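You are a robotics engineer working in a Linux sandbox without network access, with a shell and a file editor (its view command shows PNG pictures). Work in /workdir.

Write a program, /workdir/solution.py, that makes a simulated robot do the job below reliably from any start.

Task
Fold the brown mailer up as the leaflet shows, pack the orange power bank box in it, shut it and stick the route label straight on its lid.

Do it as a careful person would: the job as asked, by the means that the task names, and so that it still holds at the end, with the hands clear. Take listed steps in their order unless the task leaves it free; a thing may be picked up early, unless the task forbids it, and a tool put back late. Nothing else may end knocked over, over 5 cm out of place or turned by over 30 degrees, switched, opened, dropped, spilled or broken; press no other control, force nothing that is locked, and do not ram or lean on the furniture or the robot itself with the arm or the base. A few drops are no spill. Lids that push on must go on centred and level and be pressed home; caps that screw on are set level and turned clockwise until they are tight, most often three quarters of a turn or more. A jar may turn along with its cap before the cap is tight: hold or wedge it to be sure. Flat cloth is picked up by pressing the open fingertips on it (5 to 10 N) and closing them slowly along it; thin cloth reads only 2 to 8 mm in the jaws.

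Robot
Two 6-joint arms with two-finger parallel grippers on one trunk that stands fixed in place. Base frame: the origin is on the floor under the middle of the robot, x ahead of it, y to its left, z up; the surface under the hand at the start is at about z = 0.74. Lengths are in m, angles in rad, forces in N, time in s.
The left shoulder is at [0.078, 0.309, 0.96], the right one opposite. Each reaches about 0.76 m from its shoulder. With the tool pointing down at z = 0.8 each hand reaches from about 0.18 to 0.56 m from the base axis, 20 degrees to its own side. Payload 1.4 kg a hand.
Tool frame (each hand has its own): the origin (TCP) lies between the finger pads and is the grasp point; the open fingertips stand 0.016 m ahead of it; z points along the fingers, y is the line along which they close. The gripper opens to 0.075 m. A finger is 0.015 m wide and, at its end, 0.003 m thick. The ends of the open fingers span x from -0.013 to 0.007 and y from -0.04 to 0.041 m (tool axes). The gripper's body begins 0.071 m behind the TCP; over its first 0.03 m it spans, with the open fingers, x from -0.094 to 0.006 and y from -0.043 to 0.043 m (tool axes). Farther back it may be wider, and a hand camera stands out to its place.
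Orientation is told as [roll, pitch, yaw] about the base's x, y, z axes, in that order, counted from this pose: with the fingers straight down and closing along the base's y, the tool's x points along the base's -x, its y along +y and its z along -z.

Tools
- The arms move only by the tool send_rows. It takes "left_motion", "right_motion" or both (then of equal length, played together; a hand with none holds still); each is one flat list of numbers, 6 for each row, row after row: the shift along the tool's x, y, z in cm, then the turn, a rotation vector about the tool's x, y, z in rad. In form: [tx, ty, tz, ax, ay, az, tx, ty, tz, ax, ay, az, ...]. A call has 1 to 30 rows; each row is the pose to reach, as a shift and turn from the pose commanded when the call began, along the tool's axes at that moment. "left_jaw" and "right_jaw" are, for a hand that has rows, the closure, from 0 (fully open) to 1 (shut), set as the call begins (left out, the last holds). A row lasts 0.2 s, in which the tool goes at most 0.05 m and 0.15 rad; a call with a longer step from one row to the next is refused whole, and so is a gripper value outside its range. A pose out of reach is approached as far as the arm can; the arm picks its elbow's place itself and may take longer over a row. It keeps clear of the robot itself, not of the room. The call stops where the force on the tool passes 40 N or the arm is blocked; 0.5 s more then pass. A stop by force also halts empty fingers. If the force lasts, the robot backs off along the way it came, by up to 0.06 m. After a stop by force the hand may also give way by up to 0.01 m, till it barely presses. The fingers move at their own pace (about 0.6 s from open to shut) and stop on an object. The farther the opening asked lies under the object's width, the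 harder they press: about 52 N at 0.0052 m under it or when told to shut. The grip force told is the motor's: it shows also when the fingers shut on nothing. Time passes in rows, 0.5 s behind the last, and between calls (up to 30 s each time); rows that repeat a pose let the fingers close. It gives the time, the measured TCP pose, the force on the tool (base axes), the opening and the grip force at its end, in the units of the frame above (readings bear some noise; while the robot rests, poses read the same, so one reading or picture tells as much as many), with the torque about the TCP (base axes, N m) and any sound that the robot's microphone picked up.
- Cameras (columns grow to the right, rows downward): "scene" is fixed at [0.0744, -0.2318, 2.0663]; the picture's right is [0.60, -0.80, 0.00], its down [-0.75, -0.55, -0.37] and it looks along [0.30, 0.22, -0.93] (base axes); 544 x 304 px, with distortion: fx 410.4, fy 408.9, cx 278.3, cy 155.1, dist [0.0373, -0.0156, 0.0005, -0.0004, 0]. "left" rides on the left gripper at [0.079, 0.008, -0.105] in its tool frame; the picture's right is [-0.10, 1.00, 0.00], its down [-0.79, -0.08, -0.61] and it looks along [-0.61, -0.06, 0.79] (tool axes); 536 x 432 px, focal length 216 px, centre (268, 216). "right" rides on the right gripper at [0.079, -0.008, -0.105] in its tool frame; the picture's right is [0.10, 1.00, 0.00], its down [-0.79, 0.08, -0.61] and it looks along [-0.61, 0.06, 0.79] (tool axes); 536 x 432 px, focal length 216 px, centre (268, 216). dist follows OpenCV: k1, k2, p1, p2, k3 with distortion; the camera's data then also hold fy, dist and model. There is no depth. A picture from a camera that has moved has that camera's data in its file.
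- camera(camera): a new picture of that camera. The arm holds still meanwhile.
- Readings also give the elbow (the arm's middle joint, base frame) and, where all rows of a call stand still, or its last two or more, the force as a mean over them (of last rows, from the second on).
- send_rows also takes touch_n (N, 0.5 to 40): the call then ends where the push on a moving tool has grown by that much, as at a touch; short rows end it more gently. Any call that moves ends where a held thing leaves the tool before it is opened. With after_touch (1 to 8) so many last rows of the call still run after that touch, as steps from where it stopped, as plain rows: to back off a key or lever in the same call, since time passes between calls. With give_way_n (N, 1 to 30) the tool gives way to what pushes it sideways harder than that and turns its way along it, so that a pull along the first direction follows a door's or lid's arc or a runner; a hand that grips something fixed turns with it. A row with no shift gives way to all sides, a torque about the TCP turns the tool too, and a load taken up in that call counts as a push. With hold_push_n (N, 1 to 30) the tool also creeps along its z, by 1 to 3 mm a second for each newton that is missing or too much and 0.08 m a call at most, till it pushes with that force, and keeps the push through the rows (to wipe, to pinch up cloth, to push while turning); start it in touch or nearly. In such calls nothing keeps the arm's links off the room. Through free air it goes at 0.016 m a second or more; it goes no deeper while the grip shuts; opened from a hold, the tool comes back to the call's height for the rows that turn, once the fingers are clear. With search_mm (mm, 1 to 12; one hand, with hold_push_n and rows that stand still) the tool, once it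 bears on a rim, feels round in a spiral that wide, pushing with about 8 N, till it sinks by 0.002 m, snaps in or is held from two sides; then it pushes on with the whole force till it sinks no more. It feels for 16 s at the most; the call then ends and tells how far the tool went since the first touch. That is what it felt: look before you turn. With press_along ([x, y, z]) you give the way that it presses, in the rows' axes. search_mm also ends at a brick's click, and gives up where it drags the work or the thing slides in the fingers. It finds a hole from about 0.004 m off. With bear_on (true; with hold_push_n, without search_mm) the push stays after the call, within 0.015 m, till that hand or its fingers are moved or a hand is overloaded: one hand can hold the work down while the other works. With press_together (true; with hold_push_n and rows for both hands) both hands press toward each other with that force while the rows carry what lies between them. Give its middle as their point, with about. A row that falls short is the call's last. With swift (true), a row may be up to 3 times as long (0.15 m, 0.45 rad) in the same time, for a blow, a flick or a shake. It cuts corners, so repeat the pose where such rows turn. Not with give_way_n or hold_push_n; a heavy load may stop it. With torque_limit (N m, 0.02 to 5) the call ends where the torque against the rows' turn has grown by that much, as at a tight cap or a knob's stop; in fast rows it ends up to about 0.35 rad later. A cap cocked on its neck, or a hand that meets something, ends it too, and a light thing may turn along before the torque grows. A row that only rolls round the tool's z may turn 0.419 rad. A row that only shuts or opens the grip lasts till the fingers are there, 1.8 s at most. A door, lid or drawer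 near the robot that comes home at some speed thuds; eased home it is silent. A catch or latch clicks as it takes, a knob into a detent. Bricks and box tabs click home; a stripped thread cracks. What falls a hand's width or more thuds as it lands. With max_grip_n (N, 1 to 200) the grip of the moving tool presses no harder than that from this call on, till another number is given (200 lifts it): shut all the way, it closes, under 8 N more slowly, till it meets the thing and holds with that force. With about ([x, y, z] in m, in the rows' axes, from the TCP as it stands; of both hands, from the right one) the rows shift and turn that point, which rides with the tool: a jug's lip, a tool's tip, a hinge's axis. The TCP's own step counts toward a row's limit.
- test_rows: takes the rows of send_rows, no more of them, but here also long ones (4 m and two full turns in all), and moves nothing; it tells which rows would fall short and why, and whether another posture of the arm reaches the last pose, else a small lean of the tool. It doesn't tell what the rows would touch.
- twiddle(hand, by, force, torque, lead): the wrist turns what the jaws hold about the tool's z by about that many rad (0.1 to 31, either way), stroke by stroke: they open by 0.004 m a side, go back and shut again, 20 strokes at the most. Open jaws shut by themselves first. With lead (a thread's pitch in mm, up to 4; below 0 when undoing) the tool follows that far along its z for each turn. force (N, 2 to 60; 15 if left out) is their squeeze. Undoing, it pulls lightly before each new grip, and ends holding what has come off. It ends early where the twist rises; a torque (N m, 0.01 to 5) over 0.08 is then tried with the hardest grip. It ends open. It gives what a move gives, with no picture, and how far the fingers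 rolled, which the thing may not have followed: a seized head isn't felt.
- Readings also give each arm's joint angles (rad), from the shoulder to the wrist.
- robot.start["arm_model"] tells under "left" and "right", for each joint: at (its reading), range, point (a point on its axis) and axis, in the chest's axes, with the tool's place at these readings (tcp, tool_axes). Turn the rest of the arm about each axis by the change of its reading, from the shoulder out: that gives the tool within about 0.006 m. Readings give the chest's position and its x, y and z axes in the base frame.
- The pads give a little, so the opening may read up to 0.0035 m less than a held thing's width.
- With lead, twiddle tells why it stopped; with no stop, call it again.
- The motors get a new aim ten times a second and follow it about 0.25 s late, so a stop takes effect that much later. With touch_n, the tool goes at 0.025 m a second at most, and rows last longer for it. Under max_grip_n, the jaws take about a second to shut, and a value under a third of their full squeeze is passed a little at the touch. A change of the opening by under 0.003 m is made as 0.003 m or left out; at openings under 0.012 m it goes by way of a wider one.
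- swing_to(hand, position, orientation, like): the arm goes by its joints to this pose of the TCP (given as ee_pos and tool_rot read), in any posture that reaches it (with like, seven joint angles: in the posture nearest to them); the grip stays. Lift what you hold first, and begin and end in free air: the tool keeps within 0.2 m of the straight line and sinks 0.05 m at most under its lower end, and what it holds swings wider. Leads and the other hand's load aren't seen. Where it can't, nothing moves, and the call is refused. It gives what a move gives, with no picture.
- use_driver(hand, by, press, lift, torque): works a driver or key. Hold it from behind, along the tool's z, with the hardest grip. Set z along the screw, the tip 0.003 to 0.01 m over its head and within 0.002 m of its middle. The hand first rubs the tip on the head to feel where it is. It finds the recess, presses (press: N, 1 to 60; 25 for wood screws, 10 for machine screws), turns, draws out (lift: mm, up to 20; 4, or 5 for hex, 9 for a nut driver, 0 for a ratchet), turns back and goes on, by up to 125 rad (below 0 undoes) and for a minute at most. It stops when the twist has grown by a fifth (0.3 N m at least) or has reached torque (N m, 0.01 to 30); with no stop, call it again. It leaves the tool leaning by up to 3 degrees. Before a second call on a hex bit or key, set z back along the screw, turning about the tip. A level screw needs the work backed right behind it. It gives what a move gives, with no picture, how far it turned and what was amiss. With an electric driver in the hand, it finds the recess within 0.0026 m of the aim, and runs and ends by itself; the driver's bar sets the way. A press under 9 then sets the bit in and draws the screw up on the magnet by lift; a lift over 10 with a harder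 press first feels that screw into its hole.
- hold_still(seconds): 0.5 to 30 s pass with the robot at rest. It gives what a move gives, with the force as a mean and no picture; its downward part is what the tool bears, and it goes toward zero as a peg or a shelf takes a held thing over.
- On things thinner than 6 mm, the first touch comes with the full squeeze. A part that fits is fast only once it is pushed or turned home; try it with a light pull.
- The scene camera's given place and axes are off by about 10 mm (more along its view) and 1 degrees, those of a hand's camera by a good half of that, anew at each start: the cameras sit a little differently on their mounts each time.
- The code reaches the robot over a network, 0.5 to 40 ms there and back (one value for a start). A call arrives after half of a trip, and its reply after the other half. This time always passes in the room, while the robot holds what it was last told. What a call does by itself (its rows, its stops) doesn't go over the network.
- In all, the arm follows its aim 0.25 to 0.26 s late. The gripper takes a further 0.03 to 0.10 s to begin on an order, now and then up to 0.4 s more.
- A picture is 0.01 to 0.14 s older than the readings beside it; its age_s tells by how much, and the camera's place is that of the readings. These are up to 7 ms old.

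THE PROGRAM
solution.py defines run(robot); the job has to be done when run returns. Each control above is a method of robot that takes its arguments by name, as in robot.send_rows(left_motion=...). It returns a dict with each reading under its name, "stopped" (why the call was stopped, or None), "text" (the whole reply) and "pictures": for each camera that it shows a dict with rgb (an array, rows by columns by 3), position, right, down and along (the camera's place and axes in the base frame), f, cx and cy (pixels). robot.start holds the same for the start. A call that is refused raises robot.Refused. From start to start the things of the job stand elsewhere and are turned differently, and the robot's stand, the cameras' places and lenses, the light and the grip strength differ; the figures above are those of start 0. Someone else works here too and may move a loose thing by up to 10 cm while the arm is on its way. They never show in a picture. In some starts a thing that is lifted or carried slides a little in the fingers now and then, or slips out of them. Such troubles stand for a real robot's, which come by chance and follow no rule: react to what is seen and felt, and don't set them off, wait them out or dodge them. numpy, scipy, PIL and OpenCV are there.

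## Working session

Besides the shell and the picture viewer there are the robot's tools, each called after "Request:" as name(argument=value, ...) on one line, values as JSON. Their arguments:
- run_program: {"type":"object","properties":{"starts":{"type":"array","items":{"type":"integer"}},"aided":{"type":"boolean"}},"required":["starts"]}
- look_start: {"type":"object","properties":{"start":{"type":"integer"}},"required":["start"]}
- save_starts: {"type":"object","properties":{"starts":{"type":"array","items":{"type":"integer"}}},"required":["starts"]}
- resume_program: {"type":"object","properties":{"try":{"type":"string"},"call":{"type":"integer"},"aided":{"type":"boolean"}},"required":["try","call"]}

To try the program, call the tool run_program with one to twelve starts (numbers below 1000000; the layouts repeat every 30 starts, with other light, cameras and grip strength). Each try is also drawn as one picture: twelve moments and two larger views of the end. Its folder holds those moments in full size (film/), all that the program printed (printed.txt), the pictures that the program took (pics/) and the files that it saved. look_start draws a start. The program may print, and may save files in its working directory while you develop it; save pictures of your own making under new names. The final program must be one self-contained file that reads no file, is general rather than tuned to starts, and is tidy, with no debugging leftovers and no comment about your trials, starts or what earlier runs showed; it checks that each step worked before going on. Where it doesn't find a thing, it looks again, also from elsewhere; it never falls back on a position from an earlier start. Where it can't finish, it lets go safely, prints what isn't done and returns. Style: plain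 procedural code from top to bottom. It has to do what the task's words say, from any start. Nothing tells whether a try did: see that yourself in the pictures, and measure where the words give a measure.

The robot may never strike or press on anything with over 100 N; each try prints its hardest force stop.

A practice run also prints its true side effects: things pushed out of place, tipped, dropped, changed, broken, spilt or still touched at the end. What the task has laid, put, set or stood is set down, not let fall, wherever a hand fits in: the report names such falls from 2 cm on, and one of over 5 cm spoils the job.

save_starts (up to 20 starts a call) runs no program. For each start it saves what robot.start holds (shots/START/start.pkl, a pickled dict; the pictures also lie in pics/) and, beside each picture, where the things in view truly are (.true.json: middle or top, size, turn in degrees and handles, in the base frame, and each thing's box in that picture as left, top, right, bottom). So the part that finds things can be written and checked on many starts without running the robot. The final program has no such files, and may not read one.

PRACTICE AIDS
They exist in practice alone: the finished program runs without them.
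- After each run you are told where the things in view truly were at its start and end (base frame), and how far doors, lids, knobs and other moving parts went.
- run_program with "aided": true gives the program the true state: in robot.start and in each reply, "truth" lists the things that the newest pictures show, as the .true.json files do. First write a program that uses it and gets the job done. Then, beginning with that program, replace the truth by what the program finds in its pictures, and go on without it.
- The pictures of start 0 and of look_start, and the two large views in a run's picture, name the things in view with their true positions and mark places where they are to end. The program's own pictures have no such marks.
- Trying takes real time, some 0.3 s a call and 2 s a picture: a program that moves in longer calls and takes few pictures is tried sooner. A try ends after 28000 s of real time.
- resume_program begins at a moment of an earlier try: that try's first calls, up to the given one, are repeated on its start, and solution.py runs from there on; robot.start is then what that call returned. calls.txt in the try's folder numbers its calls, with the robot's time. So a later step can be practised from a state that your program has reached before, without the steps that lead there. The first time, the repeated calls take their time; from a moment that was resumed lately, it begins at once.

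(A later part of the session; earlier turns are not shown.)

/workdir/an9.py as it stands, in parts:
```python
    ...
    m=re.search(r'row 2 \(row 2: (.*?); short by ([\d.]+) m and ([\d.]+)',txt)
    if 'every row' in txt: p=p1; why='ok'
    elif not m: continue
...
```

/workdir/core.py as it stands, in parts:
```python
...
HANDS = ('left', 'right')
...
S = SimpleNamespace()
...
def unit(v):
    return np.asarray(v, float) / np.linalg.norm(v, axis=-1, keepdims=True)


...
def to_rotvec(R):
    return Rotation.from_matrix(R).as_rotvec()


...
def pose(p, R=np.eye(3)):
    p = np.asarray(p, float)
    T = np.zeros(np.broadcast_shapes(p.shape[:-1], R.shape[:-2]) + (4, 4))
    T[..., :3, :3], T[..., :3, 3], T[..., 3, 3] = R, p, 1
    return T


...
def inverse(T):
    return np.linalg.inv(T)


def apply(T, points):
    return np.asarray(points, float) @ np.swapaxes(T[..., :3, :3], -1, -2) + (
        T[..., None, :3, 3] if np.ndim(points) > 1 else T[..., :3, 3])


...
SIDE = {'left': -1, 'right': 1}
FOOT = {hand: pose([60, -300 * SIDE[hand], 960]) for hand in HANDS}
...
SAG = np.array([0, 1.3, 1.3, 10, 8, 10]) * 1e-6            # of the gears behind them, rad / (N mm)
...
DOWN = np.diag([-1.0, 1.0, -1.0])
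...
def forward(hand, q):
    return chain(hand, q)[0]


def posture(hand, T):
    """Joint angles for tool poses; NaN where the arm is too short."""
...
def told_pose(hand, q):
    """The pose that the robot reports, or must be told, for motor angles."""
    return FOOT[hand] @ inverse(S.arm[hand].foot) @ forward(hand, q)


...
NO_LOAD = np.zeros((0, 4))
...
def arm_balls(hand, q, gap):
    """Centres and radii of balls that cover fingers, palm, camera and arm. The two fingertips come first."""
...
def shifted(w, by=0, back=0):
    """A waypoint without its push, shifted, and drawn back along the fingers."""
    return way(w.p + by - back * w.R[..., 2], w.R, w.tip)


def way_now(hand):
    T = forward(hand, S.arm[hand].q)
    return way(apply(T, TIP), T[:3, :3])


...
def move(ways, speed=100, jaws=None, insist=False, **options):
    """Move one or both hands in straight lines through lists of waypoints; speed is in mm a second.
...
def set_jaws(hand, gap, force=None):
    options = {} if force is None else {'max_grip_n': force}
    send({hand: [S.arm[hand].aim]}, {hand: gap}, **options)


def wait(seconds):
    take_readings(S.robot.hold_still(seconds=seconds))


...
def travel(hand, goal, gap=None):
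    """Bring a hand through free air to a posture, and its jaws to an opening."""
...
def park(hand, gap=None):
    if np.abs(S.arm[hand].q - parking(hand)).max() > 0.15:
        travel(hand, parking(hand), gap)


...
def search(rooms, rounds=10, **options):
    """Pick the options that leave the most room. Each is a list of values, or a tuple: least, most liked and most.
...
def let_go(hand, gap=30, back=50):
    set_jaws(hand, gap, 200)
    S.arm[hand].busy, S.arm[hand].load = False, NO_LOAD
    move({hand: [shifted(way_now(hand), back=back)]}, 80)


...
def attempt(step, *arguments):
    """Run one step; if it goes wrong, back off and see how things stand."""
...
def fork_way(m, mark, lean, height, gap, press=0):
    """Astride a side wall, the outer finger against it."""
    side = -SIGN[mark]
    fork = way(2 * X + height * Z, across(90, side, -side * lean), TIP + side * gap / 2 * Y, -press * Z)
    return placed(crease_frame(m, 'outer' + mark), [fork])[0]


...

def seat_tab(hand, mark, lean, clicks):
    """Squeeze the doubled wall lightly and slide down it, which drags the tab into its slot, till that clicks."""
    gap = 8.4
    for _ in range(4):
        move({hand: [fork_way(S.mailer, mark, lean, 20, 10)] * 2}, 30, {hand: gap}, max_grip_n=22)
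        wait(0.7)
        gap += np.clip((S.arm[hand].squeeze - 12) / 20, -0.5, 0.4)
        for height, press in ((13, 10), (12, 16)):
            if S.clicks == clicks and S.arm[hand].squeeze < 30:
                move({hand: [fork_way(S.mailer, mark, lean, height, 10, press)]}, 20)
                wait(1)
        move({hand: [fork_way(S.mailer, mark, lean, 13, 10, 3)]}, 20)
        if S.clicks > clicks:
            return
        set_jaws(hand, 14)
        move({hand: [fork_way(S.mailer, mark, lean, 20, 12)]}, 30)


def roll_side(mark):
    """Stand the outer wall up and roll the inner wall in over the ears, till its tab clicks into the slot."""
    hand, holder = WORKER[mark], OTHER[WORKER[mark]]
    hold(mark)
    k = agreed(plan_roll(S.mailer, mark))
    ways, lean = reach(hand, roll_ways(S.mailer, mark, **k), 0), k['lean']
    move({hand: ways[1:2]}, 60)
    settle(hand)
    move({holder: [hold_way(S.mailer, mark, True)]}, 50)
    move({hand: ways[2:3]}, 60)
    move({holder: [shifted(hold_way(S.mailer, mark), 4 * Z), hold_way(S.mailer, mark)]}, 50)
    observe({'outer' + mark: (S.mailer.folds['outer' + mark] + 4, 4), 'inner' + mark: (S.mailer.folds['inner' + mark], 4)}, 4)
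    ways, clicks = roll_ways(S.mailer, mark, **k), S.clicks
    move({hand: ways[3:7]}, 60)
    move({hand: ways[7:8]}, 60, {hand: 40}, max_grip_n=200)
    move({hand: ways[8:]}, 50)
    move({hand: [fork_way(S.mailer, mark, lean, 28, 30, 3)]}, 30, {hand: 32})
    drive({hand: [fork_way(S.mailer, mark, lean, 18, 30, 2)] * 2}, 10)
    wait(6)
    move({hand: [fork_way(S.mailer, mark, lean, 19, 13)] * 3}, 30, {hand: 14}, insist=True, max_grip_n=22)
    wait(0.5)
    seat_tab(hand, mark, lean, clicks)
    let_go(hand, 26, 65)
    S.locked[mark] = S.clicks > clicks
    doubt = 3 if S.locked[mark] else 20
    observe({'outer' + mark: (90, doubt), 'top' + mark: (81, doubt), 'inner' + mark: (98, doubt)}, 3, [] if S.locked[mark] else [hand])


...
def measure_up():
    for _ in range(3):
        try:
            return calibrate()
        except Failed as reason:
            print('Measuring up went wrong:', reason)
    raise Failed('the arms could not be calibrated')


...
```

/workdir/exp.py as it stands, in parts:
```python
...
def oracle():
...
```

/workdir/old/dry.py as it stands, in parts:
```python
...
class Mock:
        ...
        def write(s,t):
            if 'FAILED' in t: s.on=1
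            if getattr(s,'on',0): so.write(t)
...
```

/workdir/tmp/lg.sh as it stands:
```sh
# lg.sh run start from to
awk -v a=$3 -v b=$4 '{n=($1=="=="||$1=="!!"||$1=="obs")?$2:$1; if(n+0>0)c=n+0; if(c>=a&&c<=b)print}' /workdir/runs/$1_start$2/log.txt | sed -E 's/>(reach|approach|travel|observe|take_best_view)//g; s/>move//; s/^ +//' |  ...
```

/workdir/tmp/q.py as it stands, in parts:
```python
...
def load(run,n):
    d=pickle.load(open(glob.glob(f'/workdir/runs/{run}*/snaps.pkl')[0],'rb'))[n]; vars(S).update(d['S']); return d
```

```bash
cd /workdir && bash tmp/lg.sh 087 1 364 378 170; python - <<'E'
import pickle,re,sys
sys.path.insert(0,'/workdir')
from core import *
d=pickle.load(open('/workdir/runs/087_start1/oracle.pkl','rb'))
S.arm={h:SimpleNamespace(foot=FOOT[h],zero=np.zeros(6),sag=SAG,load=NO_LOAD) for h in HANDS}
import collections
print(collections.Counter(re.sub(r'[\d.]+ (m|rad)','',x[4])[:110] for x in d).most_common(12))
out=[]
for gap,mover,T,goal,text in d:
    if 'every row' in text: P,hit=goal,False
    else:
        m=re.search(r'hand would fall short: row 3 \(row 3: the arm would meet the other arm; short by ([\d.]+) m',text)
        if not m or text.count('would fall short')>1: continue
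        v=goal[mover][:3,3]-T[mover][:3,3]; P=dict(goal); P[mover]=pose(-unit(v)*float(m[1])*1e3)@goal[mover]; hit=True
    q={h:posture(h,P[h]) for h in HANDS}; B={h:arm_balls(h,q[h],gap) for h in HANDS}
    D=np.linalg.norm(B['left'][0][:,None]-B['right'][0],axis=-1)-B['left'][1][:,None]-B['right'][1]; i,j=np.unravel_index(D.argmin(),D.shape)
    out.append((gap,hit,q['left'],q['right'],D.min(),i,j,unit(goal[mover][:3,3]-T[mover][:3,3])*-SIDE[mover]))
pickle.dump(out,open('/workdir/tmp/oracle.pkl','wb'))
for gap in (0,75):
    g=np.array([o[4] for o in out if o[0]==gap and o[1]]); print(gap,len(g),np.percentile(g,[0,5,25,50,75,95,99,100]).round())
    g=np.array([o[4] for o in out if o[0]==gap and not o[1]]); print(' free',len(g),np.percentile(g,[0,5,25,50,75,95,100]).round())
for k in range(len(B['left'][1])):
    g=[o[4] for o in out if o[1] and k in o[5:7] and o[0]==0]
    if len(g)>3: print(k,len(g),np.percentile(g,[5,50,95,100]).round(),apply(inverse(P['left']),B['left'][0][k]).round())
E
```

```text
364 roll_side:1995>seat_tab l(-82,-1,21)e(-2,-1,-0)g14/1 
365 roll_side:1996>let_go>set_jaws l(-82,-0,21)e(-1,-0,-0)g26/0 
366 roll_side:1996>let_go l(-80,-34,76)e(3,-3,1)g26/0 
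367 roll_side:1999 l(-230,-28,118)e(0,1,0)g26/0 
368 roll_side:1999>command_anew 
obs 371 slr err(-0,-0,-0) to-78/110 in-102/75
372 move:485 l(-72,3,61)e(4,-11,37)g20/1 L3:11 ba=87 to-=94 in-=85 heard: click
373 move:485 l(-71,4,65)e(6,-14,42)g20/0 
374 set_jaws:500 l(-74,4,64)e(6,-11,41)g14/1 
375 set_jaws:500 l(-75,7,65)e(8,-10,41)g8/1 
376 wait:504 
377 set_jaws:500 l(-68,11,52)e(16,-17,29)g14/0 
378 set_jaws:500 l(-70,10,49)e(14,-15,25)g8/0 
[('every row is in reach', 1229), ('right hand would fall short: row 3 (row 3: the arm would meet the other arm; short by  and ; another posture o', 309), ('left hand would fall short: row 3 (row 3: the arm would meet the other arm; short by  and ; another posture of', 277), ('right hand would fall short: row 1 (row 1: joint 4 at its end (1 is at the shoulder); short by  and ; another ', 21), ('left hand would fall short: row 1 (row 1: joint 4 at its end (1 is at the shoulder); short by  and ; another p', 15), ('right hand would fall short: row 1 (row 1: joint 6 at its end (1 is at the shoulder); short by  and ; another ', 10), ('left hand would fall short: row 1 (row 1: joint 6 at its end (1 is at the shoulder); short by  and ; another p', 9), ('left hand would fall short: row 1, 3 (row 1: joint 4 at its end (1 is at the shoulder); short by  and ; anothe', 4), ('right hand would fall short: row 1, 2, 3 (row 1: joint 4 at its end (1 is at the shoulder); short by  and ; an', 4), ('right hand would fall short: row 1, 2 (row 1: joint 6 at its end (1 is at the shoulder); short by  and ; anoth', 3), ("right hand would fall short: row 1 (row 1: the arm can't take that pose from this posture; short by  and ; ano", 2), ('left hand would fall short: row 1, 2 (row 1: joint 4 at its end (1 is at the shoulder); short by  and ; anothe', 2)]
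0 476 [-33. -24. -15.  -8.  -4.   6.  13.  25.]
 free 861 [-38. -35. -28. -22. -16. -10.  15.]
75 108 [-29. -21. -13.  -5.  -1.   6.   9.  12.]
 free 368 [-36. -30. -21. -14. -10.  -5.   9.]
0 22 [-23.  -9.  -1.   1.] [ 0. 39. 11.]
1 22 [-15.  -5.   2.  13.] [  0. -40.  11.]
2 7 [-20. -14.  -2.   0.] [-2. 40. -4.]
3 5 [-15.  -8.  -4.  -4.] [ -2. -41.  -4.]
4 4 [-17. -15.  -5.  -3.] [-14.  40.  -6.]
5 4 [-21. -12.  -5.  -4.] [-14. -41.  -6.]
6 5 [-20. -17.  -4.  -4.] [ -3.  42. -24.]
7 7 [-27.  -4.  -1.   0.] [ -3. -43. -24.]
8 5 [-25. -12.  -4.  -4.] [-26.  42. -24.]
9 4 [-25. -21. -17. -16.] [-26. -43. -24.]
16 25 [-23.  -6.   1.   9.] [-85.  47. -57.]
17 35 [-29.  -5.  -0.   2.] [-85. -48. -57.]
18 20 [-26. -11.   9.  13.] [-12. -25. -80.]
20 24 [-24. -10.  -1.  15.] [-12.  25. -80.]
21 9 [-20.  -8.  -4.  -4.] [-46. -25. -80.]
23 16 [-24.  -9.  -3.  -3.] [-46.  25. -80.]
24 73 [-28.  -7.   1.   5.] [-80. -25. -80.]
25 5 [-29. -24.  -6.  -3.] [-80.  -0. -80.]
26 61 [-28.  -9.  -0.  -0.] [-80.  25. -80.]
27 4 [-23.  -7.   5.   6.] [ -44.   -0. -112.]
28 4 [-13.  -8.  -1.  -1.] [ -44.   -0. -145.]
29 28 [-17.  -8.  -2.   9.] [ -44.   -0. -172.]
30 100 [-22. -14.   3.  18.] [  79.   -0. -105.]
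31 5 [-15. -14. -11. -10.] [  45.   -0. -118.]
33 356 [-19.  -7.   7.  25.] [ -83.   58. -166.]
34 4 [-16. -11.  -6.  -6.] [ -22.  -32. -166.]
39 7 [-12.  -6.   9.  13.] [ -32.    4. -290.]
40 22 [ 4.  9. 12. 18.] [ -38.    4. -240.]
```

```bash
cd /workdir && cat > tmp/t_or.py <<'E'
import pickle,sys
sys.path.insert(0,'/workdir')
from core import *
np.set_printoptions(precision=0,suppress=True,linewidth=200)
S.arm={h:SimpleNamespace(foot=FOOT[h],zero=np.zeros(6),sag=SAG,load=NO_LOAD) for h in HANDS}
out=pickle.load(open('/workdir/tmp/oracle.pkl','rb'))
def show(ql,qr,gap):
    q={'left':ql,'right':qr}; B={h:arm_balls(h,q[h],gap) for h in HANDS}; T={h:forward(h,q[h]) for h in HANDS}
    D=np.linalg.norm(B['left'][0][:,None]-B['right'][0],axis=-1)-B['left'][1][:,None]-B['right'][1]
    seen=[]
    for k in np.argsort(D.ravel())[:60]:
        i,j=np.unravel_index(k,D.shape); key=(i if i>17 else 0,j if j>17 else 0)
        if key not in seen and len(seen)<4: seen.append(key); print('   ',i,j,'%.0f'%D[i,j],'r in l',apply(inverse(T['left']),B['right'][0][j]),'l in r',apply(inverse(T['right']),B['left'][0][i]),end='')
        else: continue
        print()
for o in sorted([o for o in out if o[1]],key=lambda o:-o[4])[:7]: print(o[0],o[2]*100,o[3]*100); show(o[2],o[3],o[0])
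M=pickle.load(open('runs/086_start1/moves.pkl','rb'))
mv={h:[x for x in M if x['hand']==h and x['n']<=601][-1] for h in HANDS}; print('label',mv['left']['read']*100,mv['right']['read']*100); show(mv['left']['read'],mv['right']['read'],0); show(mv['left']['read'],mv['right']['read'],75)
E
python tmp/t_or.py; grep -h "other arm" runs/086*/log.txt | head -1 | cut -c100-400; ls runs/086_start1/film
```

```text
0 [106.  40. 164.  84. 225. -75.] [ 40.  98.  88. 124. 156.  33.]
    33 36 25 r in l [-180.  106. -156.] l in r [ 186.   30. -247.]
    33 35 34 r in l [-201.   76. -191.] l in r [ 186.   30. -247.]
    33 37 39 r in l [-158.  136. -121.] l in r [ 186.   30. -247.]
    16 30 64 r in l [-138.   50.    9.] l in r [ 145.   56. -142.]
0 [117.  62. 168.  61. 246. -83.] [ 48. 107.  70. 136. 151. -21.]
    33 35 24 r in l [ -90.  148. -199.] l in r [ 205.  105. -143.]
    33 36 43 r in l [ -63.  169. -162.] l in r [ 205.  105. -143.]
    40 35 66 r in l [ -90.  148. -199.] l in r [ 180.  190. -194.]
    33 37 76 r in l [ -36.  190. -125.] l in r [ 205.  105. -143.]
0 [106.  68. 186.  94. 259. -37.] [ 55.  25. 173. 119. 190. 181.]
    40 30 18 r in l [ -38.  115. -160.] l in r [ 105.  -69. -114.]
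    40 31 40 r in l [ -47.  143. -182.] l in r [ 105.  -69. -114.]
    39 30 48 r in l [ -38.  115. -160.] l in r [ 130.  -74. -158.]
    33 30 56 r in l [ -38.  115. -160.] l in r [ 95. -66. -13.]
0 [ 41.  40. 145.  80. 125. 147.] [ 92.  54. 158.  87. 238. -59.]
    20 33 15 r in l [ 35.  80. -95.] l in r [-124.  -95. -124.]
    30 40 25 r in l [ 128.   59. -133.] l in r [ -35. -101. -162.]
    31 33 31 r in l [ 35.  80. -95.] l in r [ -68. -115. -165.]
    32 33 32 r in l [ 35.  80. -95.] l in r [ -95. -123. -155.]
0 [ 85.  25. 207. -11. 243.  55.] [ 61.  80. 123. 118. 153.  32.]
    33 39 13 r in l [-118. -108. -111.] l in r [  50.   66. -249.]
    21 29 15 r in l [-61. -85. -44.] l in r [ -15.   65. -167.]
    24 29 16 r in l [-61. -85. -44.] l in r [ -25.   65. -199.]
    33 38 17 r in l [-110. -130. -155.] l in r [  50.   66. -249.]
0 [ 62.  55. 129.  96. 146. -98.] [ 92. 130.  82. 123. 282. -70.]
    1 18 13 r in l [  6. -25.  39.] l in r [  8. -56. -79.]
    18 39 23 r in l [ 12. -99. -61.] l in r [  71.  -84. -145.]
    18 40 31 r in l [ 55. -75. -51.] l in r [  71.  -84. -145.]
    15 30 34 r in l [-66. -64. -15.] l in r [ 88. -63. -95.]
75 [ 60.  76. 103. 116. 165.  37.] [ 64.  31. 139. 122. 175.  79.]
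    40 33 12 r in l [ -47.  -81. -266.] l in r [ -94.  135. -137.]
    29 16 31 r in l [ -47.  -79. -156.] l in r [-87. 127. -70.]
    33 16 31 r in l [ -47.  -79. -156.] l in r [-150.   98.  -60.]
    28 16 34 r in l [ -47.  -79. -156.] l in r [-85. 126. -43.]
label [ 13.  85. 104. 135. 123.  20.] [120. 107. 105.  40. 244. -65.]
    1 1 41 r in l [41. -1. 44.] l in r [-12. -45.  37.]
    30 21 53 r in l [116.  20. -25.] l in r [ -59. -114.  -76.]
    30 24 55 r in l [116.  52. -39.] l in r [ -59. -114.  -76.]
    30 18 64 r in l [117. -11. -12.] l in r [ -59. -114.  -76.]
    1 1 26 r in l [ 27. -15.  12.] l in r [ 22. -59.  32.]
    30 15 42 r in l [ 78.  26. -38.] l in r [ -59. -114.  -76.]
    30 21 53 r in l [116.  20. -25.] l in r [ -59. -114.  -76.]
    30 24 55 r in l [116.  52. -39.] l in r [ -59. -114.  -76.]
ch, approached as far as the arm can: row 15 (row 15: the arm would meet the other arm; short by 0.0
00_551s.png
01_604s.png
02_636s.png
03_660s.png
04_727s.png
05_775s.png
06_819s.png
07_870s.png
08_929s.png
09_962s.png
10_1002s.png
11_1012s.png
```

```bash
cd /workdir && PYTHONPATH=tmp python - <<'E'
from sub import sub
import re
s=open('src/j_sides.py').read()
a=s.index('def seat_tab'); b=s.index('def roll_side')
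s=s[:a]+'''def seat_tab(hand, mark, lean):
    """Squeeze the doubled wall lightly and slide down it, which drags the tab into its slot."""
    clicks = S.clicks
    move({hand: [fork_way(S.mailer, mark, lean, 20, 11)]}, 30)
    set_jaws(hand, 0, 5)
    wait(1)
    for height, press in ((14, 10), (13, 16)):
        if S.clicks == clicks:
            move({hand: [fork_way(S.mailer, mark, lean, height, 10, press)]}, 20)
            wait(1)
    move({hand: [fork_way(S.mailer, mark, lean, 14, 10, 3)]}, 20)
    set_jaws(hand, 15, 200)


'''+s[b:]
s=s.replace("""    seat_tab(hand, mark, lean, clicks)
""","""    for _ in range(3):
        if S.clicks == clicks:
            seat_tab(hand, mark, lean)
""")
open('src/j_sides.py','w').write(s)
E
python build.py; cat > exp.py <<'E'
import pickle,core,harness
from core import *
def jaw_test():
    attempt(roll_side,'-')
    hand='left'
    move({hand:[fork_way(S.mailer,'-',35,85,14),fork_way(S.mailer,'-',35,22,14)]},60,{hand:36},max_grip_n=200)
    set_jaws(hand,15)
    move({hand:[fork_way(S.mailer,'-',35,22,10)]},60)
    for limit in (2,3,5,7):
        out=[]
        for _ in range(5):
            set_jaws(hand,15,200); set_jaws(hand,0,limit); a=S.arm[hand].squeeze; wait(1); out.append('%.1f/%.0f/%.0f'%(S.arm[hand].gap,a,S.arm[hand].squeeze))
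        harness.log('JAW shut',limit,*out)
    let_go(hand,26,65); move({'right':[shifted(way_now('right'))]}); let_go('right',30,55)
def oracle():
    for h in HANDS: park(h)
    for h in HANDS: travel(h,posture(h,pose([330,-260*SIDE[h],1000],DOWN)),0)
    rb=S.robot.rb
    M=pickle.load(open('/workdir/runs/086_start1/moves.pkl','rb'))
    T={h:told_pose(h,[x for x in M if x['hand']==h and x['n']<=601][-1]['read']) for h in HANDS}
    def test(tag,rows):
        call={}
        for h in HANDS:
            b=inverse(S.arm[h].command)@np.array(rows[h]); call[h+'_motion']=np.c_[b[:,:3,3]/10,to_rotvec(b[:,:3,:3])].ravel().tolist()
        harness.log('TEST',tag,rb.test_rows(**call)['text'])
    L,R=T['left'],T['right']
    for gap in (0,44):
        set_jaws('right',gap,200)
        for tag,l,r in (('stay',L,R),('left down 30',pose(-30*Z)@L,R),('right up 30',L,pose(30*Z)@R),('right back',L,pose(12*Z)@R@pose(-45*Z)),('right up 60',L,pose(60*Z)@R)):
            test(f'{gap} {tag}',{'left':[pose([0,100,100])@L,L,l],'right':[R,R,r]})
E
```

```text
(no output)
```

Request:
resume_program(try="076_start1", call=314, aided=true)

```text
start 1: the program ran to its end; ended at 696 s after 119 calls; force stops 0; side effects: none; picture: runs/088_start1/film.png
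truly, at the start (base frame, m): brown mailer middle [0.452, 0.021, 0.741], turned 172.0 degrees; orange power bank box middle [0.334, 0.255, 0.755], turned 118.0 degrees; brown mailer inside top [0.452, 0.017, 0.743], turned 172.0 degrees; route label middle [0.536, -0.284, 0.815], turned -67.0 degrees; brown mailer tuck flap middle [0.421, -0.213, 0.741], turned to -0.0 degrees (shut 90.0, open 0.0); brown mailer right lid wing middle [0.333, -0.125, 0.741], turned to 0.0 degrees (shut 90.0, open 0.0); label feeder middle [0.579, -0.266, 0.777], turned -67.0 degrees; brown mailer lid middle [0.431, -0.138, 0.741], turned to -0.0 degrees (shut 90.0, open 0.0)
truly, at the end (base frame, m): brown mailer middle [0.407, 0.019, 0.741], turned -83.0 degrees; orange power bank box middle [0.466, 0.553, 0.755], turned 118.0 degrees; brown mailer inside top [0.411, 0.019, 0.743], turned -83.0 degrees; route label middle [0.536, -0.284, 0.815], turned -67.0 degrees; brown mailer left lid wing middle [0.464, 0.125, 0.848], turned to 0.8 degrees (shut 90.0, open 0.0); brown mailer left wall top middle [0.397, 0.103, 0.801], turned to 80.0 degrees (shut 90.0, open 0.0); brown mailer left front ear middle [0.369, 0.1, 0.77], turned to 89.5 degrees (shut 90.0, open 0.0); brown mailer left outer wall middle [0.397, 0.107, 0.771], turned to 89.6 degrees (shut 90.0, open 0.0); brown mailer left inner wall middle [0.398, 0.1, 0.773], turned to 99.2 degrees (shut 90.0, open 0.0); brown mailer right front ear middle [0.368, -0.094, 0.77], turned to -1.0 degrees (shut 90.0, open 0.0); brown mailer right lid wing middle [0.487, -0.071, 0.848], turned to 0.3 degrees (shut 90.0, open 0.0); brown mailer right inner wall middle [0.429, -0.163, 0.743], turned to 0.0 degrees (shut 90.0, open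 0.0); brown mailer tuck flap middle [0.501, 0.03, 0.919], turned to -1.3 degrees (shut 90.0, open 0.0); brown mailer right wall top middle [0.425, -0.131, 0.742], turned to 0.0 degrees (shut 90.0, open 0.0); brown mailer lid middle [0.476, 0.027, 0.848], turned to -17.7 degrees (shut 90.0, open 0.0); brown mailer right outer wall middle [0.421, -0.098, 0.742], turned to 0.6 degrees (shut 90.0, open 0.0)
truly, parts that move: brown mailer tuck flap turns from 90 (shut) to 0 (open) degrees: -0 at the start, -1.3 to -0 on the way, -1.3 at the end; brown mailer right lid wing turns from 90 (shut) to 0 (open) degrees: 0 at the start, 0 to 0.3 on the way, 0.3 at the end; brown mailer lid turns from 90 (shut) to 0 (open) degrees: -0 at the start, -17.7 to -0 on the way, -17.7 at the end; brown mailer right front ear turns from 90 (shut) to 0 (open) degrees: -1.1 at the start, -1.1 to -1 on the way, -1 at the end; brown mailer front wall turns from 90 (shut) to 0 (open) degrees: 90.8 at the start, 60.9 to 90.8 on the way, 90.1 at the end; brown mailer left lid wing turns from 90 (shut) to 0 (open) degrees: 0.8 at the start, 0.8 to 0.8 on the way, 0.8 at the end; brown mailer left back ear turns from 90 (shut) to 0 (open) degrees: 87.5 at the start, 87.5 to 90.9 on the way, 89.4 at the end; brown mailer right outer wall turns from 90 (shut) to 0 (open) degrees: 0.3 at the start, 0.2 to 0.9 on the way, 0.6 at the end
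Done.
```

```bash
cd /workdir; grep 'JAW\|TEST' runs/088_start1/log.txt | cut -c1-220; grep 'seat_tab' runs/088_start1/log.txt | grep -v 'wait $' | cut -c1-150
```

```text
JAW shut 2 9.4/2/3 9.0/20/20 9.4/41/6 9.4/4/4 9.4/43/5
JAW shut 3 9.4/44/6 9.7/4/3 9.4/43/6 9.4/43/6 9.7/3/2
JAW shut 5 9.0/19/19 9.4/6/6 9.4/43/8 9.4/44/7 9.4/43/8
JAW shut 7 9.4/44/8 9.4/43/8 9.4/43/9 9.4/43/8 9.4/44/8
TEST 0 stay left hand would fall short: row 1, 2 (row 1: joint 4 at its end (1 is at the shoulder); short by 0.058 m and 0.157 rad; another posture of the arm reaches the last pose)
TEST 0 left down 30 left hand would fall short: row 1, 2 (row 1: joint 4 at its end (1 is at the shoulder); short by 0.058 m and 0.157 rad; another posture of the arm reaches the last pose)
TEST 0 right up 30 left hand would fall short: row 1, 2 (row 1: joint 4 at its end (1 is at the shoulder); short by 0.058 m and 0.157 rad; another posture of the arm reaches the last pose)
TEST 0 right back left hand would fall short: row 1, 2 (row 1: joint 4 at its end (1 is at the shoulder); short by 0.058 m and 0.157 rad; another posture of the arm reaches the last pose)
TEST 0 right up 60 left hand would fall short: row 1, 2 (row 1: joint 4 at its end (1 is at the shoulder); short by 0.058 m and 0.157 rad; another posture of the arm reaches the last pose)
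TEST 44 stay left hand would fall short: row 1, 2 (row 1: joint 4 at its end (1 is at the shoulder); short by 0.058 m and 0.157 rad; another posture of the arm reaches the last pose)
TEST 44 left down 30 left hand would fall short: row 1, 2 (row 1: joint 4 at its end (1 is at the shoulder); short by 0.058 m and 0.157 rad; another posture of the arm reaches the last pose)
TEST 44 right up 30 left hand would fall short: row 1, 2 (row 1: joint 4 at its end (1 is at the shoulder); short by 0.058 m and 0.157 rad; another posture of the arm reaches the last pose)
TEST 44 right back left hand would fall short: row 1, 2 (row 1: joint 4 at its end (1 is at the shoulder); short by 0.058 m and 0.157 rad; another posture of the arm reaches the last pose)
TEST 44 right up 60 left hand would fall short: row 1, 2 (row 1: joint 4 at its end (1 is at the shoulder); short by 0.058 m and 0.157 rad; another posture of the arm reaches the last pose)
  333 roll_side:1993>seat_tab>move l(-83,-3,19)e(-2,-2,-3)g13/3  stopped in row 1 (left hand): the held thing left the tool; the commanded pose is now
  334 roll_side:1993>seat_tab>move r(48,-53,36)e(-1,-9,-2)g3/27 
  335 roll_side:1993>seat_tab>move l(-83,-2,19)e(-1,-2,-2)g13/2 
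  336 roll_side:1993>seat_tab>set_jaws l(-86,-2,18)e(-1,0,-3)g9/4 in-=110
  338 roll_side:1993>seat_tab>move l(-82,-5,12)e(-3,-4,-4)g10/6 L3:11 to-=80 in-=100 heard: click
  339 roll_side:1993>seat_tab>wait ba=88
  340 roll_side:1993>seat_tab>move l(-85,-6,10)e(-5,-2,-5)g9/5 
  341 roll_side:1993>seat_tab>set_jaws l(-86,-5,10)e(-4,1,-5)g16/0 
```

```bash
cd /workdir; wc -l src/*.py
```

```text
   207 src/a_geometry.py
   159 src/b_arm.py
   313 src/c_motion.py
   329 src/d_vision.py
    94 src/e_room.py
   154 src/f_calibrate.py
   183 src/g_observe.py
   231 src/h_carry.py
   155 src/i_walls.py
   225 src/j_sides.py
   101 src/k_bank.py
   188 src/l_lid.py
   107 src/m_label.py
    66 src/n_run.py
  2512 total
```

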